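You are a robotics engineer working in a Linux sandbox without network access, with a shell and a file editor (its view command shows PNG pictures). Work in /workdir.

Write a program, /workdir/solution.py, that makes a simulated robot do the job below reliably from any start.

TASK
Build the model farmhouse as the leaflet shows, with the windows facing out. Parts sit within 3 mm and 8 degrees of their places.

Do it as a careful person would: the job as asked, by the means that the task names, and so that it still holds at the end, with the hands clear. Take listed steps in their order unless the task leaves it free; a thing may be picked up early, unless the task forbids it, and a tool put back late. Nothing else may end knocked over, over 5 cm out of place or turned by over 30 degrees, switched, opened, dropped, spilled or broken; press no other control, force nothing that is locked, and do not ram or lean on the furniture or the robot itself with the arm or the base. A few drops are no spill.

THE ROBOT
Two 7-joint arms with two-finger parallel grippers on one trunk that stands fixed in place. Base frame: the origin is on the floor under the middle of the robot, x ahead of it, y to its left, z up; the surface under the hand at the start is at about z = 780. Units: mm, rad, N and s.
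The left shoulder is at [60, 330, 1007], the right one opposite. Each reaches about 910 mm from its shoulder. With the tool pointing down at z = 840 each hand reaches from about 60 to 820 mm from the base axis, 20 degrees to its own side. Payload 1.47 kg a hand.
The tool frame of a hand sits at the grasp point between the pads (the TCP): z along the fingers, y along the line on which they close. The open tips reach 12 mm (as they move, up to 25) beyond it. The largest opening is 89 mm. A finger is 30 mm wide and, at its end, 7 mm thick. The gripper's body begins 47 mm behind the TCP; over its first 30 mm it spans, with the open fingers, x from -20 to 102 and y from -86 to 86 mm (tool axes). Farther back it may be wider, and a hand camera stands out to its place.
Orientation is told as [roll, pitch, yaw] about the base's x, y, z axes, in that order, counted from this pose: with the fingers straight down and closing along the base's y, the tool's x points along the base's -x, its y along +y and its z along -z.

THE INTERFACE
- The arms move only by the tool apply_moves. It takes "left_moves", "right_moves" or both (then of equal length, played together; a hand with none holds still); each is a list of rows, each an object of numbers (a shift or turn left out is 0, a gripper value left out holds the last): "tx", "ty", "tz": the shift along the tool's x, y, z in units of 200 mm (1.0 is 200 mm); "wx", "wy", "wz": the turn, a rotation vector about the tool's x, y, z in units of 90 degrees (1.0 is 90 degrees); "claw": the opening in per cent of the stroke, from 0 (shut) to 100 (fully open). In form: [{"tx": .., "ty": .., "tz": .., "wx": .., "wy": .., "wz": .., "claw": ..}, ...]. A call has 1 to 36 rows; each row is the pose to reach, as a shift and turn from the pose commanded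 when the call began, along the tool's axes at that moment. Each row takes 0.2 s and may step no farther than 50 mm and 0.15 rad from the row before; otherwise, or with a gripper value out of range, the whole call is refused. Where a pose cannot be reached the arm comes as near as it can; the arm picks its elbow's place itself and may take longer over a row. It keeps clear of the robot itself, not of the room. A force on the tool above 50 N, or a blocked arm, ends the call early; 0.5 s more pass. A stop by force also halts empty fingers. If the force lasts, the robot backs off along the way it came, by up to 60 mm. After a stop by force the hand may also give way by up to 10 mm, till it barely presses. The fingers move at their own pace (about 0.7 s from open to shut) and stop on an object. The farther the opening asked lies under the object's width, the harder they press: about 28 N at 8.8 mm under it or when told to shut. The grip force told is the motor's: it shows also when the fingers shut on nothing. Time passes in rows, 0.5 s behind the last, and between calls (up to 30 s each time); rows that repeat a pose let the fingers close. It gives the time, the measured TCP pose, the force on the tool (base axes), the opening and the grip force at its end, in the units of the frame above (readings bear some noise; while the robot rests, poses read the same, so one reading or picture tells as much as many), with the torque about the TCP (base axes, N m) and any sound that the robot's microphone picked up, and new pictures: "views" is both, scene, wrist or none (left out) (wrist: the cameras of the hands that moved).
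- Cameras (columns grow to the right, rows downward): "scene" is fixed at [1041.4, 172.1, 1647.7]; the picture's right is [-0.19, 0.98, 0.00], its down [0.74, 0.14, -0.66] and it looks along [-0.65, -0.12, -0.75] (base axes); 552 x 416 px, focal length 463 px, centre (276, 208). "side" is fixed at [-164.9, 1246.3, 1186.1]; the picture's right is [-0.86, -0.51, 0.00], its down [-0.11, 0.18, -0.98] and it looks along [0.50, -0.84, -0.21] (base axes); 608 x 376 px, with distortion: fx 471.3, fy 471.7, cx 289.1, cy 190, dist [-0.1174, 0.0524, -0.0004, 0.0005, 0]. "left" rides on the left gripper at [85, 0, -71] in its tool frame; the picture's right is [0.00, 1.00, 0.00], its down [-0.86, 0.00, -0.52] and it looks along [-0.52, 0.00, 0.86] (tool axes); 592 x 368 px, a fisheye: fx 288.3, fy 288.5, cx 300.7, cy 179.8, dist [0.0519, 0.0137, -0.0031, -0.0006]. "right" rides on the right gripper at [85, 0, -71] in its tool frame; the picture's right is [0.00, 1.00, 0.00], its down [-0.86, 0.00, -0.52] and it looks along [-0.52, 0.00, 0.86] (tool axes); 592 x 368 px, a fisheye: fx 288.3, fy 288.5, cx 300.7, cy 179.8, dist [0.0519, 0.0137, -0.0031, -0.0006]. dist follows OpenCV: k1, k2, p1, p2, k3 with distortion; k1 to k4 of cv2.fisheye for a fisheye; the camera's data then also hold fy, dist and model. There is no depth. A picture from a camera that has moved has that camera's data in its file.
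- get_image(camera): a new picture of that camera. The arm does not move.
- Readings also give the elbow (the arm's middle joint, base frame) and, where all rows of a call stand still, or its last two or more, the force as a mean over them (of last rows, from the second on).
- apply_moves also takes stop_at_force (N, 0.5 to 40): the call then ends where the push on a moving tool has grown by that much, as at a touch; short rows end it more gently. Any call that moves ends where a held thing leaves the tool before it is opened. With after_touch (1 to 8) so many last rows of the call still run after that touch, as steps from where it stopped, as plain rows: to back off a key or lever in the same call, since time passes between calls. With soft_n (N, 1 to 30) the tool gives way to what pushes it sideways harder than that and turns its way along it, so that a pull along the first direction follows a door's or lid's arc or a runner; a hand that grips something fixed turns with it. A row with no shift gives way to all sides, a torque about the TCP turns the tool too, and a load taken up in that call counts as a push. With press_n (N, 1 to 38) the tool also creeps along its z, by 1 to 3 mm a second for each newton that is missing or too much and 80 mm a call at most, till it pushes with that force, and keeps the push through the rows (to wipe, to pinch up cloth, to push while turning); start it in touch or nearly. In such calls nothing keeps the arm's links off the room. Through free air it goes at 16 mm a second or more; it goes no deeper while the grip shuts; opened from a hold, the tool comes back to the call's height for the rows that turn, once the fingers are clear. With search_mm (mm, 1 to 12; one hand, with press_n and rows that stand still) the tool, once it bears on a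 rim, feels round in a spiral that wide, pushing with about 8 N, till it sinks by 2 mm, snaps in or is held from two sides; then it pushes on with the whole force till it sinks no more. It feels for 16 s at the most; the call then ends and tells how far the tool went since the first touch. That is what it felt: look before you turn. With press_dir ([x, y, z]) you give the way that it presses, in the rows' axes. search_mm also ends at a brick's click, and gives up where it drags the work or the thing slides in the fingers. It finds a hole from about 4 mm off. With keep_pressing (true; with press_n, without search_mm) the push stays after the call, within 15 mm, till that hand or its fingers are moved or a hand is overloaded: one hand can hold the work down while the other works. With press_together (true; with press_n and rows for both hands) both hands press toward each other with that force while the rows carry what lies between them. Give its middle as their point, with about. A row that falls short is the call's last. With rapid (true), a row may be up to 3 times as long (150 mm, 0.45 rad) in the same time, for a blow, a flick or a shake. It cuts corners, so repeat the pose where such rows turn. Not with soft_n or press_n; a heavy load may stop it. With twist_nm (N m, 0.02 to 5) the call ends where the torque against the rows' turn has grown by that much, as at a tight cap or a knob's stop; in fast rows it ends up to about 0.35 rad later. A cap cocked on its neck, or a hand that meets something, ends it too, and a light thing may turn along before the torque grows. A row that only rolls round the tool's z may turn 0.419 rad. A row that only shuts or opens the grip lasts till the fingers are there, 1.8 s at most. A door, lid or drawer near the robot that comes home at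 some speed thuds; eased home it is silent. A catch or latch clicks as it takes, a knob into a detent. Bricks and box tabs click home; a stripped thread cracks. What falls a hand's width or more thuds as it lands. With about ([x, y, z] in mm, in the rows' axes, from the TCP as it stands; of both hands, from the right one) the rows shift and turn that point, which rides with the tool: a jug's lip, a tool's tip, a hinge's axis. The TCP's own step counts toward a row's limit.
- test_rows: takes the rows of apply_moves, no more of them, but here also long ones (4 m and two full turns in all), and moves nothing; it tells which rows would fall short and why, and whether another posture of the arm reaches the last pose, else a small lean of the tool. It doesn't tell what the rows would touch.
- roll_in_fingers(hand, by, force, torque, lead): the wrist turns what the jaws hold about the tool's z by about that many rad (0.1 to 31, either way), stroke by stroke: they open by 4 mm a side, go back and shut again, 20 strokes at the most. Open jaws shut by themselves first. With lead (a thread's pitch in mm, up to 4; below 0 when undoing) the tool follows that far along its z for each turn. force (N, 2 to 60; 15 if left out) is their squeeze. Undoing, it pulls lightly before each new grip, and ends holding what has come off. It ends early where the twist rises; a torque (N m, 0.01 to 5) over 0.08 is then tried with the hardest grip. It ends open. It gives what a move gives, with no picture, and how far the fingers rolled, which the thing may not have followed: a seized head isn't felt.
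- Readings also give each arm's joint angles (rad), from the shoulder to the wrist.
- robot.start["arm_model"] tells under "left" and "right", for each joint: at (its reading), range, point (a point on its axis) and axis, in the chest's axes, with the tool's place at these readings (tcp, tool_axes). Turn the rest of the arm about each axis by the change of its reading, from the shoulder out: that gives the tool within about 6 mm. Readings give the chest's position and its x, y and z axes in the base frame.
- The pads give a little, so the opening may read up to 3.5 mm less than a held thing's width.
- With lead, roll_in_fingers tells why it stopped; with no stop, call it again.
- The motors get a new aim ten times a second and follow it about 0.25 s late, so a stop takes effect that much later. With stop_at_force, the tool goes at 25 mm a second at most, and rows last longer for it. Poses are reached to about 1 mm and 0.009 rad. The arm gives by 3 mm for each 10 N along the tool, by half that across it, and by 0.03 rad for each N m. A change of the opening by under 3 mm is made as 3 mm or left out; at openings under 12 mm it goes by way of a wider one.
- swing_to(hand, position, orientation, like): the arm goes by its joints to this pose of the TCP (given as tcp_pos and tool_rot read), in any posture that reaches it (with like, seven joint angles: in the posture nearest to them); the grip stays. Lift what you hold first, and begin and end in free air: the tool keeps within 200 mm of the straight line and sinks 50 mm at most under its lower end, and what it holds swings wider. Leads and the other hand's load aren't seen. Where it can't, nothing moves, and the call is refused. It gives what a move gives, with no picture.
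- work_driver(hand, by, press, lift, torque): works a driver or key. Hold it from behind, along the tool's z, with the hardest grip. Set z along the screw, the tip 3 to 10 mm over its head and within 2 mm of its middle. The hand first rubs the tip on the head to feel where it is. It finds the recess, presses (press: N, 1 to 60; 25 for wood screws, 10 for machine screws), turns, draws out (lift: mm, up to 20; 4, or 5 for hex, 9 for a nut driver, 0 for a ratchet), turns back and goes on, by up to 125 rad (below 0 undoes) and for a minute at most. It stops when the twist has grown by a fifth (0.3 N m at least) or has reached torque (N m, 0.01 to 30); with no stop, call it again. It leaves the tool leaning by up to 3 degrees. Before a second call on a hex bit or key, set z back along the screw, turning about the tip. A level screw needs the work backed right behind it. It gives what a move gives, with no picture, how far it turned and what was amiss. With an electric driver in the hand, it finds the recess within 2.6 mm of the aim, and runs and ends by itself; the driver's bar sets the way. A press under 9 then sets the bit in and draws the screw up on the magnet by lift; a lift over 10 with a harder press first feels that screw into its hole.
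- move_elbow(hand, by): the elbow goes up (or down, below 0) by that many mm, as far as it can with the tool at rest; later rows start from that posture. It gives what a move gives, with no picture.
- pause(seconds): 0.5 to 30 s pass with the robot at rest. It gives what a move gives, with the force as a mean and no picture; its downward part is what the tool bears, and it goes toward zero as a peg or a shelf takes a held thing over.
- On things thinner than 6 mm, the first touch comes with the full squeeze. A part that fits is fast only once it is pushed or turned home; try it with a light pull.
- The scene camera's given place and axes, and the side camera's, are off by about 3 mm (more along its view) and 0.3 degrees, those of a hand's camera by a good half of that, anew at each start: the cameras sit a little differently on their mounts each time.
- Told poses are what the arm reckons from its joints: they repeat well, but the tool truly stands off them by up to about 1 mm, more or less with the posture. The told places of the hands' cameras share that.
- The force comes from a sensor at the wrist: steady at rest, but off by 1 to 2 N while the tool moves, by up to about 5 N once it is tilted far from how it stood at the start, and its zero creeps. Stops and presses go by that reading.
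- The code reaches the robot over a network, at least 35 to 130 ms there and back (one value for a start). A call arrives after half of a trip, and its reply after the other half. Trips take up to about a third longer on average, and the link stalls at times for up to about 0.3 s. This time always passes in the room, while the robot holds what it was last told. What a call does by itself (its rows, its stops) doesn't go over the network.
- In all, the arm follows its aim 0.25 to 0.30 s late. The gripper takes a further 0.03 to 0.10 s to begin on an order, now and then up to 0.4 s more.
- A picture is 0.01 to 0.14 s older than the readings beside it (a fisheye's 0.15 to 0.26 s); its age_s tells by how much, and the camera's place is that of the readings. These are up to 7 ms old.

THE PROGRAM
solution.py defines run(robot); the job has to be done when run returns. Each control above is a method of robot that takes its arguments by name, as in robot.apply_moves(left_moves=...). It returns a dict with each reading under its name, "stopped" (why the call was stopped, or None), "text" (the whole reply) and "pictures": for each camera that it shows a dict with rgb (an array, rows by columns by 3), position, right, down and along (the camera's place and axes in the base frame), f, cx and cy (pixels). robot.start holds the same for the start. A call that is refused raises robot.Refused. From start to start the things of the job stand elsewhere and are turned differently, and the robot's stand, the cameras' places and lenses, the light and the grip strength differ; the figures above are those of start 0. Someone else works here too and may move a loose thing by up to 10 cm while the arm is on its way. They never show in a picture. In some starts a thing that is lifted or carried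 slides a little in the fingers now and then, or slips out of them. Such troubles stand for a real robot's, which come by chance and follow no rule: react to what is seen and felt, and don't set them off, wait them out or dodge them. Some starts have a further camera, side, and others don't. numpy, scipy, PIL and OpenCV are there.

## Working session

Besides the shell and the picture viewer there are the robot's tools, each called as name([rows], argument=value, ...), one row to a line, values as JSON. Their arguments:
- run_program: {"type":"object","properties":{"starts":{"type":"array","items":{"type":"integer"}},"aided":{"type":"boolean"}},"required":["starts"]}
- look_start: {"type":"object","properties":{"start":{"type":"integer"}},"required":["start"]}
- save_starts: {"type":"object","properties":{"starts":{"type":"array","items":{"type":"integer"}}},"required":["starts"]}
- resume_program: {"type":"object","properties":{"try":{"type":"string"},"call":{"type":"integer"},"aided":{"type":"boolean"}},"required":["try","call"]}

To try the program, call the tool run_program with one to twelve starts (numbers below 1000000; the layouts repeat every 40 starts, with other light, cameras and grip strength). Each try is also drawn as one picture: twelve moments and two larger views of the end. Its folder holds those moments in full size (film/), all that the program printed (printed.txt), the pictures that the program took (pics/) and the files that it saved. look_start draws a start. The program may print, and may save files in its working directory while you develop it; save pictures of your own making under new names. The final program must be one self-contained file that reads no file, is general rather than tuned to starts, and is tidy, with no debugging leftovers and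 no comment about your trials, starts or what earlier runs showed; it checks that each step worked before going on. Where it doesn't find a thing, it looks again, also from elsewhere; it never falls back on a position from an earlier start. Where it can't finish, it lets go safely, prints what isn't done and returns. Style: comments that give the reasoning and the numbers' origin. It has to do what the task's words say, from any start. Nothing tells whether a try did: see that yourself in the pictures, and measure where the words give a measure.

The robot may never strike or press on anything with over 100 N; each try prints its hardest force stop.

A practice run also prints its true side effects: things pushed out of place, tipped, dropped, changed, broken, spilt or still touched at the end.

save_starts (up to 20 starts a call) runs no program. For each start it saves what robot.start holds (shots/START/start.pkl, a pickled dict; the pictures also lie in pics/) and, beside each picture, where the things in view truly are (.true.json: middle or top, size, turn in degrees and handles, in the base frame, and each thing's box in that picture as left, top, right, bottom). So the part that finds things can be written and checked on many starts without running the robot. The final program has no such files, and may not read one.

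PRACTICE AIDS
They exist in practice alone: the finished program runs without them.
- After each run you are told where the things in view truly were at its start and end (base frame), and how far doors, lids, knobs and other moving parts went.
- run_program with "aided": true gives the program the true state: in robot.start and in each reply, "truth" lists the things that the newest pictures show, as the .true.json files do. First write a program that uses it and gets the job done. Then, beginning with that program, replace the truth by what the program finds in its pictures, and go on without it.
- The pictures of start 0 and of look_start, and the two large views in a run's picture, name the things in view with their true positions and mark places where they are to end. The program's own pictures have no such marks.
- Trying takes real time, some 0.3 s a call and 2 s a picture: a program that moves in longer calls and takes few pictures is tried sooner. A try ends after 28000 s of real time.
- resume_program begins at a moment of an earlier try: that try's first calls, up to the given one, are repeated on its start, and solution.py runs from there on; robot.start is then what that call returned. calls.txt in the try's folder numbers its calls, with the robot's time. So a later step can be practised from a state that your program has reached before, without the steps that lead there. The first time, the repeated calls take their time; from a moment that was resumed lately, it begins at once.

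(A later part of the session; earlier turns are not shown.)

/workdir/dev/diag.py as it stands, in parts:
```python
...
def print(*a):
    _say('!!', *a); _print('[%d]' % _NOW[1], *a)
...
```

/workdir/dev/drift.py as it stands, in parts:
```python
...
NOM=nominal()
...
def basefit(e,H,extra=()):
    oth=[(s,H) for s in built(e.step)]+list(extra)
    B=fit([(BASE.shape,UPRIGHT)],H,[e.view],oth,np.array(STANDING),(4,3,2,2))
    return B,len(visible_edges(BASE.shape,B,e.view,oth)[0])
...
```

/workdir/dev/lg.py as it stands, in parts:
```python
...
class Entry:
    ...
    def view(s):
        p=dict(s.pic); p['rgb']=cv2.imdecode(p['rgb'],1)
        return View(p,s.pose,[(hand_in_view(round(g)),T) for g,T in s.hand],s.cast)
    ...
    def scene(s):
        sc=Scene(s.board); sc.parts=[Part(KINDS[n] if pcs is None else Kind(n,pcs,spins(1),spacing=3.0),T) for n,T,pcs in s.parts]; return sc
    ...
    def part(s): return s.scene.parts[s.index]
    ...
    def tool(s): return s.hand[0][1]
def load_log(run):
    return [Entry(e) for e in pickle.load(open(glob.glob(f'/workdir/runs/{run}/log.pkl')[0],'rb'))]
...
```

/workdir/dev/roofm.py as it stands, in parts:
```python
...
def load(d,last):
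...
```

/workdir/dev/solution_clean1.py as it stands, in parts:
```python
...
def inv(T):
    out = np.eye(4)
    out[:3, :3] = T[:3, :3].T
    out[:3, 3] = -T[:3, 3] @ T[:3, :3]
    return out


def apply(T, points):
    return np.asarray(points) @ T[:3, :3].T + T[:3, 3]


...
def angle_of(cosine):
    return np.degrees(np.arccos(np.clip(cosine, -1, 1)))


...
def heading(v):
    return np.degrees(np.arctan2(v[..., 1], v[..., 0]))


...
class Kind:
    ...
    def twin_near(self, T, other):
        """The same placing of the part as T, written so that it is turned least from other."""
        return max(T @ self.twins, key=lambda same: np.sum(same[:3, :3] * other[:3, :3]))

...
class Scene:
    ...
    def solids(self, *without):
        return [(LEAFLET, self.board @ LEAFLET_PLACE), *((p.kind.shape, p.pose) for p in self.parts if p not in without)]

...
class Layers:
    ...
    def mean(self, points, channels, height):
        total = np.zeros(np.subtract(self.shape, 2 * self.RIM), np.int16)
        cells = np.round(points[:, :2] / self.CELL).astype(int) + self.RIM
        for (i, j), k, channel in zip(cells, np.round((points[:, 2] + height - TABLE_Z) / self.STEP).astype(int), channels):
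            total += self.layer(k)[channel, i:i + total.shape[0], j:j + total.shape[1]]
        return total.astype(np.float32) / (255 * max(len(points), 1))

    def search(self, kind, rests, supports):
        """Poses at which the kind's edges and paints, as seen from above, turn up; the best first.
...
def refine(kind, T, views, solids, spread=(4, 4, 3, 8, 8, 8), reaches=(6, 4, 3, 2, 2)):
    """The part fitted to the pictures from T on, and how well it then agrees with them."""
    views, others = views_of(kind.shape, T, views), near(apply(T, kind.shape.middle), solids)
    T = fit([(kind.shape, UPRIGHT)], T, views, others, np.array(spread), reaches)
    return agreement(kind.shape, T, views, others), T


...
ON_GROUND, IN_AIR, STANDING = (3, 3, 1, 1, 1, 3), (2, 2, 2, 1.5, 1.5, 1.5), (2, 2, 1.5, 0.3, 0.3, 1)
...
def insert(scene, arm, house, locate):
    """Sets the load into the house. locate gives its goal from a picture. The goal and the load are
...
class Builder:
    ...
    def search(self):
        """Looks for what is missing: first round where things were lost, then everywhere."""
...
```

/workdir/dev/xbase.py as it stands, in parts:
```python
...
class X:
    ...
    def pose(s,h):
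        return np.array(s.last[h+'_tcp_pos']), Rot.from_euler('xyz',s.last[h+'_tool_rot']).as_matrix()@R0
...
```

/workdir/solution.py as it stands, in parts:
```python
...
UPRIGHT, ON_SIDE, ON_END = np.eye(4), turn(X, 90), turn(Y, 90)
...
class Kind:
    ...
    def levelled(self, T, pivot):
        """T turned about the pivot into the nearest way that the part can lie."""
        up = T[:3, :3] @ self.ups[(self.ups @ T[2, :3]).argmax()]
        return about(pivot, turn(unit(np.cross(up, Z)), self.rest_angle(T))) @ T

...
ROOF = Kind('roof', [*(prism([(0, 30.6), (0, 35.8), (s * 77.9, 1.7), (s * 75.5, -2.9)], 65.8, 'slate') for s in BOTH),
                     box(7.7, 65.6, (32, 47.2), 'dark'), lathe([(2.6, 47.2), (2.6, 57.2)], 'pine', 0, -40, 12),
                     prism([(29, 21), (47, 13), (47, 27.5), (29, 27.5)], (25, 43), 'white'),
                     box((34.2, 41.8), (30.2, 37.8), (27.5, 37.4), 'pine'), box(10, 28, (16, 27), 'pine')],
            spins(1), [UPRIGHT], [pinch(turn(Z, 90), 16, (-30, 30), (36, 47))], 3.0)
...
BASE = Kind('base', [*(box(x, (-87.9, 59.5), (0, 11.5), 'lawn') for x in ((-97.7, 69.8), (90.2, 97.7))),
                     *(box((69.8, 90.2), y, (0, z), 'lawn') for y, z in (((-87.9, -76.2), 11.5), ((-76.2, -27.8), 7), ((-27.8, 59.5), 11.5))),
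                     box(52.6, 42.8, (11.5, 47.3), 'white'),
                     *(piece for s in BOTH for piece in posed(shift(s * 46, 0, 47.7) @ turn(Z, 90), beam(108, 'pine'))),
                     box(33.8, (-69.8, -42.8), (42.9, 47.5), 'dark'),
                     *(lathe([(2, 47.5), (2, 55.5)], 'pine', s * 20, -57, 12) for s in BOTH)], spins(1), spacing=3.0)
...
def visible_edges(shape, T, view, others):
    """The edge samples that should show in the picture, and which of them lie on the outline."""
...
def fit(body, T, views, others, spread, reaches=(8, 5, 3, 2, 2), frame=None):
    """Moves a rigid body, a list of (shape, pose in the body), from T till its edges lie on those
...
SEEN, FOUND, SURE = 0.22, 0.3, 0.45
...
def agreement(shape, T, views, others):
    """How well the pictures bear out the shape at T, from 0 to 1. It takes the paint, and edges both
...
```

```bash
cd /workdir && cat > dev/drift2.py <<'EOF'
import sys; sys.path.insert(0,'/workdir/dev')
sys.argv,runs=sys.argv[:1],sys.argv[1:]
from drift import *
def analyse(run):
    L=load_log(run); PK=pickle.load(open(f'/workdir/runs/{run}/pecks.pkl','rb')); rows=[]
    for step in range(2,20):
        es=[e for e in L if e.step==step]
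        seats=[e for e in es if e.what=='seat']
        if not seats: continue
        s=seats[-1]; t=[e for e in es if e.what=='track' and e.call<seats[0].call-3][-1]
        k,P=NOM[step]
        loose=t.scene.solids(t.part)
        _,H=refine(t.part.kind,t.part.pose,[t.view],loose,STANDING)
        B,n=basefit(t,H,loose)
        d=apply(inv(B)@H,P[:3,3])-P[:3,3]
        dyaw=heading((inv(B)@H)[:3,0])
        eye=apply(inv(H),t.view.eye)-P[:3,3]
        house=[p for p in s.scene.parts if p.kind.name=='house'][0]
        B2,n2=basefit(s,house.pose,s.scene.solids(house))
        G=k.twin_near(s.part.pose,house.pose@P)
        _,T=refine(k,G,[s.view],s.scene.solids(s.part),(2,2,0.3,0.3,0.3,1))
        o=(inv(B2)@T)[:3,3]-P[:3,3]; yaw=heading((inv(B2@P)@T)[:3,0])
        eye2=apply(inv(H),s.view.eye)-P[:3,3]
        pk=[p for p in PK if p['step']==step]
        rows.append(dict(run=run,step=step,kind=k.name,eye=eye,eye2=eye2,n=n,n2=n2,d=d,dyaw=dyaw,o=o,yaw=yaw,pecks=len(pk),tilt=angle_of(-t.tool[2,2]),arm=pk[-1]['arm']))
    return rows
rows=[r for run in runs for r in analyse(run)]
pickle.dump(rows,open(f'/tmp/drift_{runs[0]}.pkl','wb'))
EOF
export OMP_NUM_THREADS=1; rm -f /tmp/drift_*.pkl; python dev/drift2.py 031_start40 031_start41 031_start42 031_start44 031_start45 031_start47 031_start48 & python dev/drift2.py 033_start43 033_start49 033_start52 033_start54 033_start55 033_start56 033_start57 033_start83; wait
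cat > dev/driftsum.py <<'EOF'
import pickle,glob,numpy as np
R=[r for f in glob.glob('/tmp/drift_*.pkl') for r in pickle.load(open(f,'rb'))]
for kind in ('long beam','window beam','short beam','gable','roof','turret','chimney','spire'):
    v=[]
    for r in R:
        if r['kind']!=kind or r['n']<80 or r['n2']<80: continue
        h=np.array([-r['eye2'][1],r['eye2'][0]]); h/=np.linalg.norm(h)
        e=r['eye'][:2]/np.linalg.norm(r['eye'][:2]); c=e@h
        v.append((abs(c),np.sign(c)*(r['o'][:2]@h),np.sign(c)*(r['d'][:2]@h),r['yaw'],r['dyaw'],r['pecks']))
    v=np.array(v)
    for name,m in (('radial',v[:,0]>0.7),('across',v[:,0]<=0.7)):
        w=v[m]
        if len(w): print(f'{kind:12s} {name} n{len(w):3d} part-base toward cam mean {w[:,1].mean():5.2f} sd {w[:,1].std():.2f} | house-base mean {w[:,2].mean():5.2f} sd {w[:,2].std():.2f} | rest mean {(w[:,1]-w[:,2]).mean():5.2f} sd {(w[:,1]-w[:,2]).std():.2f} | yaw sd {w[:,3].std():.2f} dyaw sd {w[:,4].std():.2f} first-peck {np.mean(w[:,5]==1):.2f}')
EOF
python dev/driftsum.py
```

```text
long beam    radial n 60 part-base toward cam mean -0.19 sd 0.45 | house-base mean  0.03 sd 0.22 | rest mean -0.22 sd 0.45 | yaw sd 0.34 dyaw sd 0.09 first-peck 0.75
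window beam  radial n 30 part-base toward cam mean -0.20 sd 0.40 | house-base mean  0.05 sd 0.25 | rest mean -0.24 sd 0.41 | yaw sd 0.29 dyaw sd 0.12 first-peck 0.83
short beam   radial n 89 part-base toward cam mean -0.05 sd 0.40 | house-base mean  0.04 sd 0.27 | rest mean -0.09 sd 0.45 | yaw sd 0.34 dyaw sd 0.08 first-peck 0.67
gable        radial n 29 part-base toward cam mean -0.27 sd 0.51 | house-base mean -0.03 sd 0.37 | rest mean -0.24 sd 0.62 | yaw sd 0.35 dyaw sd 0.17 first-peck 1.00
roof         across n 13 part-base toward cam mean -0.10 sd 0.67 | house-base mean  0.02 sd 0.12 | rest mean -0.12 sd 0.65 | yaw sd 0.38 dyaw sd 0.02 first-peck 1.00
turret       across n  9 part-base toward cam mean -0.20 sd 0.62 | house-base mean  0.00 sd 0.47 | rest mean -0.20 sd 0.48 | yaw sd 0.56 dyaw sd 0.29 first-peck 0.44
chimney      across n  4 part-base toward cam mean -0.13 sd 0.50 | house-base mean  0.14 sd 0.18 | rest mean -0.27 sd 0.56 | yaw sd 0.63 dyaw sd 0.24 first-peck 0.50
spire        across n  6 part-base toward cam mean -0.44 sd 0.51 | house-base mean -0.41 sd 0.24 | rest mean -0.04 sd 0.59 | yaw sd 0.47 dyaw sd 0.21 first-peck 1.00
```

```bash
cd /workdir && cat > dev/tanchor.py <<'EOF'
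import sys; sys.path.insert(0,'/workdir/dev')
sys.argv,runs=sys.argv[:1],sys.argv[1:]
from drift import *
# roof offset from the base in every picture after the roof is on; scatter about the run's median tells the error
SP={'a':(2,2,1.5,0.3,0.3,1),'b':(2,2,1.5,0.05,0.05,1),'c':(2,2,0.1,0.05,0.05,1),'d':(2,2,0.3,0.1,0.1,0.5),'e':(2,2,0.05,0.02,0.02,0.5)}
out=[]
for run in runs:
    L=load_log(run); rows=[]
    for e in L:
        if e.what!='track' or e.step<17: continue
        v=e.view; loose=e.scene.solids(e.part); house=e.part
        sc,H=refine(house.kind,house.pose,[v],loose,STANDING)
        if sc<SEEN/2: continue
        P=NOM[16][1]
        s,R=refine(ROOF,H@P,[v],loose,(2,2,1,0.5,0.5,1))
        if s<0.25 or len(visible_edges(ROOF.shape,R,v,loose)[0])<150: continue
        level=BASE.levelled(H,H[:3,3]); oth=loose+[(house.kind.shape,level)]
        n=len(visible_edges(BASE.shape,level,v,oth)[0])
        r=dict(run=run,n=n,call=e.call)
        for name,sp in SP.items():
            B=fit([(BASE.shape,UPRIGHT)],level,[v],oth,np.array(sp),(3,2,2))
            r[name]=apply(inv(B)@R,[0,0,30])[:2]; r[name+'s']=agreement(BASE.shape,B,[v],loose+[(house.kind.shape,B)])
        r['h']=apply(inv(H)@R,[0,0,30])[:2]
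        rows.append(r)
    good=[r for r in rows if r['n']>150]
    if len(good)>3:
        m=np.median([r['b'] for r in good],0)
        for r in rows: r['m']=m
        out+=rows; print(run,np.round(m,1),len(rows),flush=True)
pickle.dump(out,open(f'/tmp/anch_{runs[0]}.pkl','wb'))
EOF
export OMP_NUM_THREADS=1; rm -f /tmp/anch_*.pkl; python dev/tanchor.py 031_start40 031_start41 031_start42 031_start44 031_start45 031_start47 031_start48 & python dev/tanchor.py 033_start43 033_start49 033_start52 033_start54 033_start55 033_start56 033_start57 033_start83; wait
python - <<'EOF'
import pickle,glob,numpy as np
R=[r for f in glob.glob('/tmp/anch_*.pkl') for r in pickle.load(open(f,'rb'))]
for lo,hi in ((0,1),(1,40),(40,100),(100,150),(150,220),(220,999)):
    S=[r for r in R if lo<=r['n']<hi]
    print(lo,hi,len(S),' '.join(f"{k}: rms {np.sqrt(np.mean([np.sum((r[k]-r['m'])**2) for r in S])):.2f} max {max(np.linalg.norm(r[k]-r['m']) for r in S):.1f}" for k in 'abcdeh'), 'score %.2f..%.2f'%(min(r['bs'] for r in S),max(r['bs'] for r in S)))
EOF
grep -h straight runs/033_start5[2-7]/diag.txt | awk '{print}' | cut -c1-130 | shuf -n 25 --random-source=solution.py
```

```text
031_start40 [-0.9 -1.4] 9
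033_start49 [-0.3 -1.7] 9
031_start41 [-0.  1.] 9
031_start42 [0.5 0.1] 9
031_start44 [-0.4  1.2] 9
033_start55 [-1.  -0.7] 9
033_start56 [-0.4 -2.3] 9
033_start57 [ 0.  -2.7] 9
033_start83 [-0.9 -1.1] 9
0 1 11 a: rms 2.30 max 3.1 b: rms 2.30 max 3.1 c: rms 2.30 max 3.1 d: rms 2.30 max 3.1 e: rms 2.30 max 3.1 h: rms 1.98 max 2.6 score 0.00..0.00
1 40 11 a: rms 1.42 max 2.8 b: rms 1.40 max 2.8 c: rms 1.40 max 2.8 d: rms 1.43 max 2.8 e: rms 1.42 max 2.8 h: rms 1.58 max 2.5 score 0.00..0.67
40 100 1 a: rms 0.27 max 0.3 b: rms 0.25 max 0.3 c: rms 0.25 max 0.3 d: rms 0.21 max 0.2 e: rms 0.21 max 0.2 h: rms 1.11 max 1.1 score 0.40..0.40
100 150 5 a: rms 0.75 max 0.9 b: rms 0.71 max 0.8 c: rms 0.72 max 0.8 d: rms 0.73 max 0.9 e: rms 0.71 max 0.8 h: rms 1.20 max 1.3 score 0.34..0.83
150 220 12 a: rms 0.89 max 1.6 b: rms 0.97 max 1.7 c: rms 0.91 max 1.5 d: rms 0.91 max 1.5 e: rms 0.92 max 1.5 h: rms 1.00 max 1.4 score 0.49..0.85
220 999 41 a: rms 0.93 max 2.1 b: rms 0.84 max 1.7 c: rms 0.84 max 2.0 d: rms 0.84 max 1.9 e: rms 0.84 max 2.0 h: rms 1.38 max 2.6 score 0.44..0.72
[ 704|337]   straight 1 0.5 0.5 -0.5 / -0.2 -0.0 -0.1 -> 0.0 -0.4 -0.4 / 0.3 -0.2 -0.0 F -0.3 0.6 0.7
[ 838|406]   straight 0 0.2 0.0 -0.5 / -0.2 0.1 0.1 -> 0.2 0.0 -0.5 / -0.2 0.1 0.1 F -0.7 0.7 -0.2
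[ 364|169]   straight 3 0.4 -0.8 -0.5 / 0.3 0.2 -0.3 -> -0.9 0.8 0.3 / -0.3 -0.1 -0.3 F 0.3 0.5 0.1
[1041|510]   straight 0 -0.4 0.4 -0.5 / -0.3 -0.2 0.2 -> -0.4 0.4 -0.5 / -0.3 -0.2 0.2 F -1.3 -0.6 1.5
[ 773|396]   straight 3 -0.6 0.1 -0.5 / 0.1 -0.0 0.0 -> -0.1 0.9 0.8 / -0.3 0.1 0.0 F -1.0 0.7 -1.0
[ 174| 78]   straight 0 0.3 0.3 -0.5 / 0.1 0.2 -0.1 -> 0.3 0.3 -0.5 / 0.1 0.2 -0.1 F 0.2 -0.1 0.2
[ 264|129]   straight 3 0.5 0.3 -0.5 / -0.2 0.2 0.0 -> 0.2 -0.1 -0.1 / -0.0 -0.4 0.1 F -0.1 -0.6 0.6
[ 289|128]   straight 0 0.2 0.1 -0.5 / 0.1 -0.1 -0.4 -> 0.2 0.1 -0.5 / 0.1 -0.1 -0.4 F 0.1 0.1 0.9
[ 302|138]   straight 3 -0.2 -0.5 -0.5 / -0.0 -0.3 0.0 -> -0.1 0.4 0.6 / 0.1 0.1 0.1 F 0.2 -0.2 0.2
[ 968|474]   straight 1 0.4 0.7 -0.5 / -0.2 0.2 0.1 -> -0.4 -0.3 0.1 / 0.2 -0.2 0.1 F -1.8 -0.5 0.8
[ 897|438]   straight 2 0.6 0.0 -0.5 / -0.3 -0.1 -0.0 -> 0.4 -0.2 0.6 / 0.4 0.1 -0.1 F -0.6 -0.3 -0.6
[ 431|219]   straight 3 0.6 -0.0 -0.5 / 0.2 0.3 -0.2 -> 0.0 0.8 -0.5 / -0.2 -0.3 0.3 F -0.4 0.4 -0.1
[ 602|295]   straight 3 0.4 -0.5 -0.5 / -0.1 -0.0 -0.1 -> 0.3 0.6 0.4 / -0.1 -0.0 -0.0 F -0.6 0.1 -0.2
[ 873|422]   straight 0 0.4 0.2 -0.5 / -0.1 -0.0 0.1 -> 0.4 0.2 -0.5 / -0.1 -0.0 0.1 F -0.4 0.9 0.0
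[ 477|224]   straight 1 -0.1 0.9 -0.5 / -0.4 0.0 0.2 -> 0.4 0.0 -0.5 / 0.4 -0.1 0.2 F -0.3 -0.1 0.5
[ 872|419]   straight 0 -0.4 0.1 -0.5 / -0.1 0.1 -0.0 -> -0.4 0.1 -0.5 / -0.1 0.1 -0.0 F -0.2 0.8 1.1
[ 532|249]   straight 1 0.3 0.7 -0.5 / 0.4 -0.0 0.1 -> 0.1 0.1 -0.2 / -0.0 0.2 0.1 F -0.2 0.4 0.5
[ 225|107]   straight 1 0.1 1.1 -0.5 / 0.1 -0.3 0.1 -> -0.2 -0.2 -0.5 / 0.3 0.2 -0.3 F 0.4 0.3 0.7
[ 516|249]   straight 2 0.7 -0.8 -0.5 / -0.4 -0.0 0.4 -> 0.0 -0.3 0.7 / 0.2 0.2 -0.1 F -0.4 -0.3 -0.7
[ 696|332]   straight 0 0.2 -0.1 -0.5 / 0.2 0.0 -0.3 -> 0.2 -0.1 -0.5 / 0.2 0.0 -0.3 F -0.2 -0.4 0.9
[ 421|201]   straight 2 0.1 0.5 -0.5 / 0.1 0.1 0.4 -> 0.3 0.4 -0.1 / 0.0 -0.1 -0.0 F -1.0 0.8 0.8
[1142|562]   straight 0 0.3 0.3 -0.5 / 0.3 0.0 -0.1 -> 0.3 0.3 -0.5 / 0.3 0.0 -0.1 F -2.0 -0.8 1.8
[ 732|375]   straight 1 0.9 0.3 -0.5 / 0.0 -0.0 -0.2 -> -0.2 -0.3 -0.6 / -0.4 0.1 -0.1 F -0.5 -1.2 -0.5
[ 396|187]   straight 2 -0.5 -0.0 -0.5 / 0.3 0.2 -0.2 -> 0.4 0.3 0.7 / -0.2 0.4 0.3 F 0.0 0.0 0.3
[ 272|121]   straight 0 -0.2 -0.1 -0.5 / -0.1 -0.1 0.0 -> -0.2 -0.1 -0.5 / -0.1 -0.1 0.0 F -0.4 -0.1 0.5
```

```bash
cd /workdir; cmp solution.py dev/solution_clean1.py && echo final-in-place; python - <<'EOF'
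import glob,re,numpy as np,collections
rows=[]
for f in glob.glob('runs/03[13]_start*/diag.txt'):
    for l in open(f):
        m=re.search(r'straight (\d) (.*) / (.*) -> (.*) / (.*) F',l)
        if m: rows.append((int(m[1]),*map(float,m[2].split()),*map(float,m[4].split()),float(m[5].split()[2])))
a=np.array(rows)
for n in range(4):
    b=a[a[:,0]==n]; print(n,len(b),'before',np.sqrt((b[:,1:3]**2).mean()).round(2),'after rms',np.sqrt((b[:,4:6]**2).mean()).round(2),'max',np.abs(b[:,4:6]).max(),'z',b[:,6].min(),b[:,6].max())
print(np.sqrt((a[:,4:6]**2).mean()))
EOF
python - <<'EOF'
import pickle,glob,numpy as np
R=[r for f in glob.glob('/tmp/anch_*.pkl') for r in pickle.load(open(f,'rb'))]
for run in ('033_start57','033_start56','033_start49'):
    for r in R:
        if r['run']==run: print(run,r['call'],r['n'],np.round(r['b'],1),np.round(r['h'],1))
EOF
grep -n -A60 'GRASP.*roof' runs/033_start57/diag.txt | cut -c1-170
```

```text
final-in-place
0 151 before 0.23 after rms 0.23 max 0.4 z -0.5 -0.5
1 62 before 0.59 after rms 0.25 max 0.4 z -0.8 0.8
2 30 before 0.57 after rms 0.27 max 0.4 z -0.4 0.9
3 70 before 0.52 after rms 0.46 max 1.1 z -0.7 0.9
0.30433502642106325
033_start57 523 258 [ 0.  -1.3] [-0.1 -0.6]
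033_start57 524 235 [ 0.1 -1. ] [-0.1 -0.1]
033_start57 534 306 [ 0.1 -2.9] [-0.1 -1.6]
033_start57 542 0 [0.2 0.4] [ 0.1 -0.1]
033_start57 543 0 [0.  0.4] [ 0.1 -0.2]
033_start57 551 273 [-0.4 -2.8] [-0.  -0.5]
033_start57 559 38 [-0.2 -1.3] [ 0.2 -0.2]
033_start57 560 35 [-0.2 -1. ] [ 0.3 -0.2]
033_start57 567 231 [-0.4 -2.7] [-0.1 -0.5]
033_start56 384 234 [-0.4 -1. ] [-0.2 -0.6]
033_start56 385 268 [-0.4 -1.7] [-0.1 -0.1]
033_start56 395 352 [-0.7 -3.6] [-0.2 -0.1]
033_start56 403 0 [ 0.5 -0.6] [-0.1 -0.1]
033_start56 404 0 [ 0.6 -0. ] [-0.1 -0.1]
033_start56 411 269 [-0.2 -2.3] [-0.3 -0.4]
033_start56 419 0 [-0.3  0.2] [-0.2  0.2]
033_start56 420 0 [-0.1  0. ] [-0.3  0. ]
033_start56 427 268 [-0.  -3.3] [-0.2 -1. ]
033_start49 409 226 [ 0.1 -1. ] [-0.   0.1]
033_start49 410 235 [-0.1 -1.2] [-0.  -0.1]
033_start49 420 306 [-0.1 -2.6] [-0.  -0.4]
033_start49 428 2 [ 0.1 -0.3] [-0.   0.1]
033_start49 429 0 [ 0.  -0.3] [-0.   0.1]
033_start49 436 9 [ 0.2 -0.1] [-0.   0.1]
033_start49 444 225 [-0.5 -1.5] [-0.3 -0.3]
033_start49 445 234 [-0.4 -1.8] [-0.3  0. ]
033_start49 455 276 [-0.6 -3. ] [-0.5 -0.4]
307:[1016|499] GRASP right roof at 634 -469 820 cost 0.9 gap 24 tilt 0/0 lean 0 tip -0 -8 35 -> 564 -100 900 real 1371
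308-[1021|501]   confirm roof 0.73 0.3 0.7 0.8 / -0.2 -0.1 -0.0
309-[1026|503]   lower 0.7 off 0.2 0.3 0.0 / 0.3 0.0 0.0 F -1.5 -0.6 1.4 -
310-[1032|507]   confirm house 0.39 0.9 0.1 0.5 / 0.0 0.0 0.2
311-[1032|507]   load 0.67 -0.8 0.0 0.2 / -0.3 0.2 -0.0 gap 16.0
312-[1032|507]   track 0.42 0.2 0.0 0.1 / 0.0 0.1 0.0
313-[1035|508]   load 0.67 -0.0 0.0 0.0 / 0.0 0.0 -0.0 gap 16.0
314-[1035|508]   track 0.48 -0.8 0.2 0.1 / 0.0 0.1 -0.0
315-[1041|510]   peck 0.2 tool-xy -0.4 -0.4 yaw 0.2 row 18
316-[1041|510]   straight 0 -0.4 0.4 -0.5 / -0.3 -0.2 0.2 -> -0.4 0.4 -0.5 / -0.3 -0.2 0.2 F -1.3 -0.6 1.5
317-[1050|515]   track 0.40 -0.1 -0.3 1.1 / -0.1 -0.5 -0.3
318-[1050|515]   seat roof 0.63 max 3.0 z -2.7..0.6 slant 45
319-[1050|515] PLACED roof seen off by -0.2 -0.3 -1.0 / -1.1 -0.3 0.5 house 564.8 -99.7 790.8 -90.3
320-[1050|515] GRASP right turret at 497 -246 810 cost 0.2 gap 28 tilt 0/1 lean 0 tip -0 0 3 -> 523 -100 949 real 1414
321-[1054|517]   confirm turret 0.50 -0.3 0.0 -0.1 / -0.2 -0.1 0.2
322-[1058|519]   lower 0.1 off 0.8 -0.3 0.0 / -0.1 -0.1 -0.0 F -1.4 -0.6 1.6 -
323-[1064|523]   confirm house 0.46 -0.2 0.1 -0.6 / -0.0 0.4 0.2
324-[1064|523]   load 0.23 0.0 -0.1 0.2 / -0.0 -0.0 0.0 gap 19.6
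325-[1064|523]   track 0.46 -0.2 0.0 -0.4 / 0.0 0.1 0.1 parent -0.5 0.0 0.1 / 0.1 0.5 0.1
326-[1067|524]   load 0.26 -0.2 -0.0 0.2 / 0.0 -0.1 0.0 gap 19.6
327-[1067|524]   track 0.54 0.2 -0.3 0.1 / 0.1 -0.1 0.0 parent -0.3 0.0 -0.1 / -0.1 0.4 0.1
328-[1071|526]   peck 8.0 tool-xy 0.4 0.5 yaw -0.2 row 9 
329-[1075|527]   peck -0.3 tool-xy 0.5 -0.8 yaw 0.3 row 17
330-[1077|529]   straight 2 -0.8 -0.4 -0.5 / 0.3 0.2 0.3 -> -0.1 0.3 0.4 / -0.1 -0.2 -0.2 F -2.2 -0.9 1.2
331-[1082|534]   track 0.45 0.3 0.5 -0.4 / -0.1 -0.2 -0.2 parent -1.1 0.1 -0.1 / 0.3 0.5 -0.1
332-[1082|534]   seat turret 0.35 max 0.6 z 0.1..0.3 slant 45
333-[1082|534] PLACED turret seen off by -0.4 0.4 0.2 / 0.7 -0.1 -0.0 house 564.4 -99.3 789.5 -90.1
334-[1082|534] GRASP right chimney at 412 -337 805 cost 0.6 gap 27 tilt 15/15 lean 0 tip 0 3 10 -> 597 -138 929 real 1470
335-[1087|536]   confirm chimney 0.69 0.5 0.4 0.9 / 0.1 0.3 -0.0
336-[1092|538]   lower 0.5 off -0.0 -0.2 0.0 / -0.1 0.2 -0.1 F -1.8 -0.5 1.2 -
337-[1098|542]   confirm house 0.64 -0.8 -0.0 0.2 / -0.1 0.5 -0.1
338-[1098|542]   load 0.45 -0.6 0.0 0.4 / -0.0 0.6 -0.0 gap 19.3
339-[1098|542]   track 0.64 -0.4 -0.0 -0.1 / -0.0 0.2 -0.0 parent -0.0 -0.1 0.1 / 0.2 -0.0 0.1
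340-[1101|543]   load 0.45 -0.3 -0.0 0.2 / 0.0 -0.1 -0.0 gap 19.3
341-[1101|543]   track 0.62 -0.3 -0.1 -0.0 / -0.1 0.0 0.3 parent -0.0 -0.0 0.1 / 0.0 -0.1 0.0
342-[1105|545]   peck 8.3 tool-xy -0.0 0.1 yaw -0.3 row 9 
343-[1109|546]   peck -0.8 tool-xy -0.2 -0.4 yaw 0.2 row 18
344-[1109|546]   straight 0 -0.4 -0.2 -0.5 / 0.0 0.1 0.2 -> -0.4 -0.2 -0.5 / 0.0 0.1 0.2 F -2.1 -0.8 1.8
345-[1118|551]   track 0.53 2.9 -1.3 0.3 / -0.1 -1.0 -0.4 parent -0.7 -0.4 -0.2 / -0.3 0.3 0.2
346-[1118|551]   seat chimney 0.68 max 1.0 z -0.7..-0.5 slant 46
347-[1118|551] PLACED chimney seen off by -0.6 -0.2 -0.6 / -0.3 -0.1 0.4 house 565.0 -100.8 789.8 -90.4
348-[1118|551] GRASP right spire at 458 -426 806 cost 0.2 gap 33 tilt 0/0 lean 0 tip 0 0 1 -> 522 -100 981 real 1519
349-[1122|553]   confirm spire 0.59 0.3 -0.6 1.2 / 0.6 -0.1 -0.3
350-[1127|555]   lower -0.2 off 0.6 0.1 0.0 / -0.1 -0.1 0.3 F -1.6 -0.5 1.5 -
351-[1134|559]   confirm house 0.61 -1.0 0.3 -0.1 / -0.1 0.6 0.3
352-[1134|559]   load 0.53 0.0 -0.0 -0.5 / 0.0 0.0 -0.0 gap 24.9
353-[1134|559]   track 0.61 -0.4 0.0 -0.0 / -0.0 0.2 0.0 parent 0.4 0.4 0.0 / 0.0 -0.1 -0.0
354-[1136|560]   load 0.53 -0.1 -0.0 0.1 / -0.0 0.1 -0.0 gap 24.9
355-[1136|560]   track 0.57 -0.2 0.1 -0.3 / -0.0 0.1 0.0 parent 0.4 0.3 0.0 / 0.0 -0.2 0.0
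356-[1142|562]   peck 1.6 tool-xy -0.2 -0.4 yaw -0.1 row 17
357-[1142|562]   straight 0 0.3 0.3 -0.5 / 0.3 0.0 -0.1 -> 0.3 0.3 -0.5 / 0.3 0.0 -0.1 F -2.0 -0.8 1.8
358-[1149|567]   track 0.58 3.0 0.9 0.9 / 0.2 -0.9 0.0 parent 0.2 0.1 -0.0 / 0.0 -0.1 0.0
359-[1149|567]   seat spire 0.58 max 1.6 z 1.3..1.3 slant 45
360-[1149|567] PLACED spire seen off by -0.8 -0.1 1.3 / -0.0 -0.2 -0.2 house 565.2 -99.7 790.2 -90.0
361-[1154|569] END real 1567 cpu 88
```

```bash
cd /workdir && cat > dev/drift3.py <<'EOF'
import sys; sys.path.insert(0,'/workdir/dev')
sys.argv,runs=sys.argv[:1],sys.argv[1:]
from drift import *
SP={'a':(2,2,1.5,0.3,0.3,1),'b':(2,2,1.5,0.03,0.03,1),'c':(2,2,0.05,0.03,0.03,1),'d':(2,2,0.3,0.1,0.1,0.5)}
def bf(e,house,H,sp):
    level=BASE.levelled(H,H[:3,3]); oth=e.scene.solids(house)+[(house.kind.shape,level)]
    return fit([(BASE.shape,UPRIGHT)],level,[e.view],oth,np.array(sp),(3,2,2)),len(visible_edges(BASE.shape,level,e.view,oth)[0])
def analyse(run):
    L=load_log(run); rows=[]
    for step in range(2,20):
        es=[e for e in L if e.step==step]
        seats=[e for e in es if e.what=='seat']
        if not seats: continue
        s=seats[-1]; t=[e for e in es if e.what=='track' and e.call<seats[0].call-3][-1]
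        k,P=NOM[step]
        loose=t.scene.solids(t.part)
        _,H=refine(t.part.kind,t.part.pose,[t.view],loose,STANDING)
        d={}
        for name,sp in SP.items():
            B,n=bf(t,t.part,H,sp); d[name]=apply(inv(B)@H,P[:3,3])-P[:3,3]
        eye=apply(inv(H),t.view.eye)-P[:3,3]
        house=[p for p in s.scene.parts if p.kind.name=='house'][0]
        B2,n2=bf(s,house,house.pose,SP['b'])
        G=k.twin_near(s.part.pose,house.pose@P)
        _,T=refine(k,G,[s.view],s.scene.solids(s.part),(2,2,0.3,0.3,0.3,1))
        o=(inv(B2)@T)[:3,3]-P[:3,3]
        eye2=apply(inv(H),s.view.eye)-P[:3,3]
        rows.append(dict(run=run,step=step,kind=k.name,eye=eye,eye2=eye2,n=n,n2=n2,d=d,o=o))
    return rows
rows=[r for run in runs for r in analyse(run)]
pickle.dump(rows,open(f'/tmp/drift_{runs[0]}.pkl','wb'))
EOF
export OMP_NUM_THREADS=1; rm -f /tmp/drift_*.pkl; python dev/drift3.py 031_start40 031_start41 031_start42 031_start44 031_start45 031_start47 031_start48 & python dev/drift3.py 033_start43 033_start49 033_start52 033_start54 033_start55 033_start56 033_start57 033_start83; wait
cat > dev/driftsum.py <<'EOF'
import pickle,glob,numpy as np
R=[r for f in glob.glob('/tmp/drift_*.pkl') for r in pickle.load(open(f,'rb'))]
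for lo,hi in ((2,6),(6,10),(10,14),(14,16),(16,17),(17,20)):
    v=[]
    for r in R:
        if not lo<=r['step']<hi or r['n']<80 or r['n2']<80: continue
        h=np.array([-r['eye2'][1],r['eye2'][0]]); h/=np.linalg.norm(h)
        e=r['eye'][:2]/np.linalg.norm(r['eye'][:2]); c=np.sign(e@h)
        v.append([c*(r['o'][:2]@h)]+[c*(r['d'][k][:2]@h) for k in 'abcd'])
    v=np.array(v)
    print(f'{lo}-{hi} n{len(v)} part-base {v[:,0].mean():5.2f} sd {v[:,0].std():.2f} | '+' | '.join(f'{k}: pull {v[:,i].mean():5.2f} sd {v[:,i].std():.2f} rest {(v[:,0]-v[:,i]).mean():5.2f} sd {(v[:,0]-v[:,i]).std():.2f}' for i,k in enumerate('abcd',1)))
print('n by step',{s:sorted(r['n'] for r in R if r['step']==s)[:5] for s in range(14,20)})
EOF
python dev/driftsum.py
```

```text
2-6 n60 part-base -0.21 sd 0.42 | a: pull  0.04 sd 0.20 rest -0.25 sd 0.43 | b: pull  0.07 sd 0.21 rest -0.27 sd 0.42 | c: pull  0.06 sd 0.21 rest -0.27 sd 0.43 | d: pull  0.06 sd 0.20 rest -0.26 sd 0.43
6-10 n60 part-base -0.09 sd 0.49 | a: pull  0.01 sd 0.34 rest -0.10 sd 0.52 | b: pull  0.06 sd 0.32 rest -0.15 sd 0.48 | c: pull  0.07 sd 0.31 rest -0.16 sd 0.48 | d: pull  0.06 sd 0.31 rest -0.15 sd 0.48
10-14 n59 part-base -0.06 sd 0.70 | a: pull  0.17 sd 0.46 rest -0.23 sd 0.58 | b: pull  0.16 sd 0.47 rest -0.22 sd 0.57 | c: pull  0.19 sd 0.47 rest -0.25 sd 0.58 | d: pull  0.18 sd 0.46 rest -0.24 sd 0.58
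14-16 n29 part-base -0.35 sd 0.79 | a: pull -0.28 sd 0.68 rest -0.06 sd 0.63 | b: pull -0.25 sd 0.63 rest -0.09 sd 0.59 | c: pull -0.28 sd 0.65 rest -0.06 sd 0.57 | d: pull -0.27 sd 0.65 rest -0.07 sd 0.57
16-17 n13 part-base -0.09 sd 0.66 | a: pull -0.05 sd 0.62 rest -0.04 sd 0.45 | b: pull -0.05 sd 0.60 rest -0.04 sd 0.43 | c: pull -0.04 sd 0.60 rest -0.05 sd 0.43 | d: pull -0.04 sd 0.60 rest -0.05 sd 0.43
17-20 n19 part-base -0.29 sd 1.18 | a: pull -0.07 sd 0.92 rest -0.22 sd 0.73 | b: pull -0.05 sd 0.93 rest -0.24 sd 0.54 | c: pull -0.05 sd 0.95 rest -0.25 sd 0.55 | d: pull -0.05 sd 0.93 rest -0.24 sd 0.57
n by step {14: [122, 188, 190, 191, 194], 15: [64, 81, 85, 86, 125], 16: [0, 0, 95, 137, 144], 17: [0, 0, 0, 0, 35], 18: [0, 0, 0, 0, 0], 19: [0, 31, 32, 35, 35]}
```

```bash
cd /workdir && ls && ls src dev && wc -l src/* solution.py && cat build.sh && cmp solution.py dev/solution_clean1.py && echo same
```

```text
__pycache__
build.sh
dev
lst.py
mont.py
pics
runs
shots
solution.py
src
start0
stats.py
dev:
__pycache__
det
det.sh
diag.py
drift.py
drift2.py
drift3.py
driftsum.py
ed.py
ends.py
finals.py
fingerfit.py
geo.py
hist.py
labsum.sh
lastfilm.py
lg.py
lib.py
lint.py
meas.pkl
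measure.py
mont.py
param.py
pk.py
ring_tail.py
ringm.py
roofm.py
roofm2.py
seat.py
solution_clean1.py
summ.py
surv.py
t_ease.py
t_lab.py
tanchor.py
tboard.py
tdet.py
tfind.py
tload.py
tmiss.py
toffer.py
toffer2.py
tplan.py
tref.py
tsurv.py
vv.py
xbase.py

src:
a_geometry.py
b_models.py
c_view.py
d_arm.py
e_scene.py
f_find.py
g_plan.py
h_handle.py
i_job.py
   214 src/a_geometry.py
   195 src/b_models.py
   148 src/c_view.py
   140 src/d_arm.py
   200 src/e_scene.py
   303 src/f_find.py
   246 src/g_plan.py
   228 src/h_handle.py
   376 src/i_job.py
  2050 solution.py
  4100 total
cd /workdir; cat src/[a-z]_*.py > solution.py; if [ "$1" = diag ]; then cat dev/diag.py >> solution.py; fi; python -m py_compile solution.py && wc -l solution.py
same
```

```bash
cd /workdir && cat src/h_handle.py
```

```text
# ----------------------------------------------------------------------------------------------
# Taking a part and setting it down.
# ----------------------------------------------------------------------------------------------
# Shutting 6 mm under a part's width grips with about 20 N, some thirty times the roof's weight.
SQUEEZE = 6
# The longest pins and notches engage over 10 mm.
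ENTRY = 12
# How far a part on the ground, one in a hand, and the house may be from where they are thought to be (see fit).
ON_GROUND, IN_AIR, STANDING = (3, 3, 1, 1, 1, 3), (2, 2, 2, 1.5, 1.5, 1.5), (2, 2, 1.5, 0.3, 0.3, 1)


def go(scene, arm, goal, gap=None):
    """Takes the hand to the goal, and gives the picture from there."""
    arrived = scene.travel(arm, goal, gap, look=True)
    if not arrived and not arm.load:
        scene.park(arm)
        arrived = scene.travel(arm, goal, gap, look=True)
    if not arrived:
        arm.refused.append(goal)
        raise Trouble(f'the {arm.name} arm has no way to where it is needed')
    return arm.view


def move(arm, goal, step=15, look=False):
    """A short straight move that ought to be free. Going down, it is still ready to stop at a touch."""
    options = {'stop_at_force': TOUCH} if goal[2, 3] < arm.pose[2, 3] - 10 else {}
    stopped = arm.follow(line(arm.pose, goal, step), look=look, **options)
    if stopped:
        raise Trouble(f'the {arm.name} arm was stopped ({stopped})')
    return arm.view


def lower(arm, T, start, step, beyond=0):
    """From start mm above T, goes down to T and a little beyond, till it feels a touch; gives how far
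    above T it ended. A stop takes 0.25 s, in which rows of 1 mm add 4 N and rows of 2.5 mm add 10 N.
    The joints stick by up to 0.5 mm; that drops out if the move before this one went down too."""
    top = raised(T, start)
    arm.follow([*line(arm.pose, top, 5), top, *line(top, raised(T, -beyond), step)], stop_at_force=2)
    return (arm.pose[:3, 3] - T[:3, 3]) @ (raised(T, 1) - T)[:3, 3]


def confirm(scene, part, view, spread=ON_GROUND):
    """Brings the part's pose up to date with a new picture. If it is not there, it counts as lost."""
    score, T = refine(part.kind, part.pose, [view], scene.solids(part), spread)
    if score > SEEN:
        part.pose = T
    elif not part.trusted:
        scene.lose(part)
        raise Trouble(f'the {part.kind.name} is no longer where it was')
    part.trusted = False


def grasp(scene, plan, spread=ON_GROUND):
    """Shuts the fingers on the part where it is."""
    arm, part, expected = plan.arm, plan.part, plan.part.pose
    confirm(scene, part, go(scene, arm, stand_off(arm, part.pose @ plan.tool @ plan.lean), plan.gap), spread)
    part.pose = part.kind.settled(part.pose)
    distance, angle = part.kind.misfit(part.pose, expected)
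    if distance > 4 or angle > 6:
        raise Trouble(f'the {part.kind.name} lies {distance:.0f} mm and {angle:.0f} degrees from where it was')
    T = part.pose @ plan.tool @ plan.lean
    scene.tried.append(T)
    move(arm, raised(T, 30), 8)
    short = lower(arm, T, 25, 2.5)
    # An early touch, as on a pad of paper beside the part, does no harm if the pads still reach over it.
    tip = apply(arm.pose, [0, 0, tip_of(plan.width)])
    if short > 1.5 and not (short < 9 and apply(part.pose, part.kind.shape.corners)[:, 2].max() > tip[2] + 3.5):
        scene.lose(part)
        raise Trouble(f'the fingers met something {short:.0f} mm above their grip on the {part.kind.name}')
    # The fingers centre the part between them; in their plane it stays where it lay.
    x, _, z = (inv(T) @ arm.pose)[:3, 3]
    arm.set_gap(plan.width - SQUEEZE)
    arm.load, arm.grip, arm.width = part, inv(T @ shift(x, 0, z) @ inv(plan.lean)) @ part.pose, plan.width
    if abs(arm.gap - plan.width) > 3:
        arm.load = None
        arm.set_gap(plan.gap)
        scene.lose(part)
        raise Trouble(f'the fingers missed the {part.kind.name}')


def see_load(arm):
    """Measures how the load sits in the fingers; False if the picture does not tell. It can only slide and
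    turn in the plane of the pads, and now and then it does, so the fit is also begun from several such slides."""
    shape, pads = arm.load.kind.shape, shift(z=tip_of(arm.width) - 7)

    def fitted(slide, spread, reaches):
        start = arm.pose @ pads @ slide @ inv(pads) @ arm.grip
        T = fit([(shape, UPRIGHT)], start, [arm.view], [], np.array(spread), reaches, arm.pose @ pads)
        return agreement(shape, T, [arm.view], []), T

    def worth(item):
        # A fit that lies farther from what was known has to score better, by up to 60 per cent.
        distance, angle = apart(item[1] @ inv(arm.grip) @ pads, arm.pose @ pads)
        return item[0] / min(1 + distance / 50 + angle / 20, 1.6)

    if not arm.holds():
        raise Trouble(f'the {arm.load.kind.name} has left the fingers')
    # It slides mostly downward, by as much as the pads reach over it.
    x, _, z = apply(arm.grip, shape.face).T
    depth, down = tip_of(arm.width) - z[np.abs(x) < 15].min(initial=tip_of(arm.width) - 8), -unit(arm.pose[2, :3] * [1, 0, 1])
    fits = [fitted(shift(*aside * X + drop * down) @ turn(Y, angle), (3, 0.4, 3, 0.3, 6, 0.3), (7, 5, 3, 2, 2))
            for aside, drop, angle in itertools.product((0, -6, 6), np.arange(0, (depth - 2) / max(down[2], 0.5), 5), (0, -12, 12))]
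    score, T = max(*fits, *(fitted(shift(z=z), (1, 0.4, 1, 0.3, 1.5, 0.3), (4, 3, 2, 2)) for z in (0, 2.5)), key=worth)
    if score > SEEN / 2:
        arm.load.pose, arm.grip = T, inv(arm.pose) @ T
    return score > SEEN / 2


def release_gap(scene, arm, goal):
    """The opening for letting go of the load at the goal; None if the hand has no room there."""
    return opening(scene, goal @ inv(arm.grip), arm.width, scene.obstacles(arm.load), surface(arm.load.kind.shape, goal), 1)[0]


def release(arm, gap):
    """Lets go and backs off."""
    arm.load = None
    arm.set_gap(gap)
    move(arm, raised(arm.pose, HOVER / 2), 8)
    move(arm, stand_off(arm, raised(arm.pose, -HOVER / 2)))


def set_down(scene, arm, goal):
    """Lays the load on the mat. If it is not clear how it hangs, that is done by feel from higher up."""
    part = arm.load
    go(scene, arm, stand_off(arm, goal @ inv(arm.grip)))
    known = see_load(arm)
    gap = release_gap(scene, arm, goal) or arm.width + 8
    if known:
        move(arm, raised(goal @ inv(arm.grip), 25), 8)
    short = lower(arm, goal @ inv(arm.grip), 6 if known else HOVER, 1.2, 4)
    if known and short > 4:
        raise Trouble(f'something lies where the {part.kind.name} was to be set down')
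    corners = apply(part.pose, part.kind.shape.corners)
    part.pose = part.kind.levelled(part.pose, corners[corners[:, 2].argmin()])
    release(arm, gap)
    confirm(scene, part, arm.look())
    part.pose = part.kind.settled(part.pose)


def drag(scene, part, arm, T, way):
    """Draws the part along the ground by the friction of the shut fingers."""
    confirm(scene, part, go(scene, arm, drawn_back(T), 40))
    scene.tried.append(T)
    arm.set_gap(0)
    move(arm, drawn_back(T, 0), 8)
    if lower(arm, T, 8, 1, 6) > -5:
        arm.follow(line(arm.pose, shift(*way) @ arm.pose, 4), press_n=5, press_dir=(-arm.pose[2, :3]).tolist())
    move(arm, drawn_back(arm.pose, 0))
    move(arm, arm.pose @ shift(z=-HOVER))
    arm.set_gap(40)
    scene.lose(part)


def catch_height(kind):
    """How much too high a part stands that has caught: by a notch or the trough's pit, else by a pin."""
    return COURSE / 2 if kind in (*LOGS, TROUGH) else 8


def feel_rim(arm, T, house):
    """T, corrected in height by a touch: off its place both ways, a log lies on top of the two below.
    It goes 5 mm inward, where a push cannot lever them up, and 9 mm along, away from the balcony."""
    inward = -np.round(unit(apply(inv(house) @ T @ arm.grip, np.zeros(3))[:2]))
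    beside = shift(*house[:3, :2] @ (5 * inward + 9 * np.abs(inward[::-1]))) @ T
    move(arm, raised(beside, ENTRY + 5), 5)
    error = lower(arm, beside, ENTRY + 5, 1, -4) - COURSE
    T = raised(T, error if abs(error) < 4 else 0)
    move(arm, raised(T, ENTRY + 4), 5)
    return T


def straighten(arm, T):
    """Draws the seated load to the middle of its play, which leaves the next part all of its own."""
    for _ in range(3):
        step = difference(T, arm.pose)
        if np.abs(step[:2]).max() > 0.45 or abs(step[5]) > 0.007:
            move(arm, T)


def insert(scene, arm, house, locate):
    """Sets the load into the house. locate gives its goal from a picture. The goal and the load are
    measured in the same picture, so that the errors of arm and camera drop out."""
    def aim():
        if not see_load(arm):
            raise Trouble(f'it is not clear how the {kind.name} sits in the fingers')
        goal = locate(arm.view)
        gap = release_gap(scene, arm, goal)
        if gap is None:
            raise Trouble(f'the fingers have no room to set the {kind.name} in as they hold it')
        return goal, goal @ inv(arm.grip), gap

    kind = arm.load.kind
    # The play is 1 mm each way and nothing is chamfered. After a catch, feel round in steps of a little less.
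    offsets = sorted(0.85 * grid(range(-2, 3), range(-2, 3), 0).reshape(-1, 3), key=np.linalg.norm)
    _, T, _ = aim()
    # With the short lift a log stays in the notch that it has found and draws it along till the other fits too.
    for count, lift in ((9, ENTRY), (9, 2.5), (21, ENTRY)):
        move(arm, raised(T, ENTRY + 10), 8, look=True)
        goal, T, gap = aim()
        if kind in LOGS:
            T = feel_rim(arm, T, house.pose)
        move(arm, raised(T, ENTRY), 5)
        height = ENTRY
        for offset in offsets[:count]:
            height = lower(arm, shift(*goal[:3, :3] @ offset) @ T, min(height + lift, ENTRY), 1, 4)
            if not arm.holds():
                raise Trouble(f'the {kind.name} has left the fingers')
            if height < catch_height(kind) / 2:
                straighten(arm, raised(T, height + 0.5))
                return release(arm, gap)
    raise Trouble(f'the {kind.name} catches on the way into its place')


def is_seated(scene, part, goal, view):
    """Whether the picture shows every corner of the part much nearer its place than a catch would leave it.
    The play allows it 1 mm sideways, so the fit is told that anything more is rather a matter of height."""
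    shape = part.kind.shape
    angle = np.degrees(0.7 / shape.radius)
    fits = [refine(part.kind, T, [view], scene.solids(part), (0.7, 0.7, 2, 3 * angle, 3 * angle, angle))
            for T in (goal, part.pose, shift(z=catch_height(part.kind)) @ goal)]
    score, T = max(fits, key=first)
    if score > SEEN:
        part.pose = T
    errors = apply(T, shape.corners) - apply(goal, shape.corners)
    # Nothing can sink into the house, so a corner that looks too low is half the picture's error.
    errors[errors[:, 2] < 0, 2] /= 2
    return score > SEEN and np.linalg.norm(errors, axis=1).max() < min(0.67 * catch_height(part.kind), 4)
```

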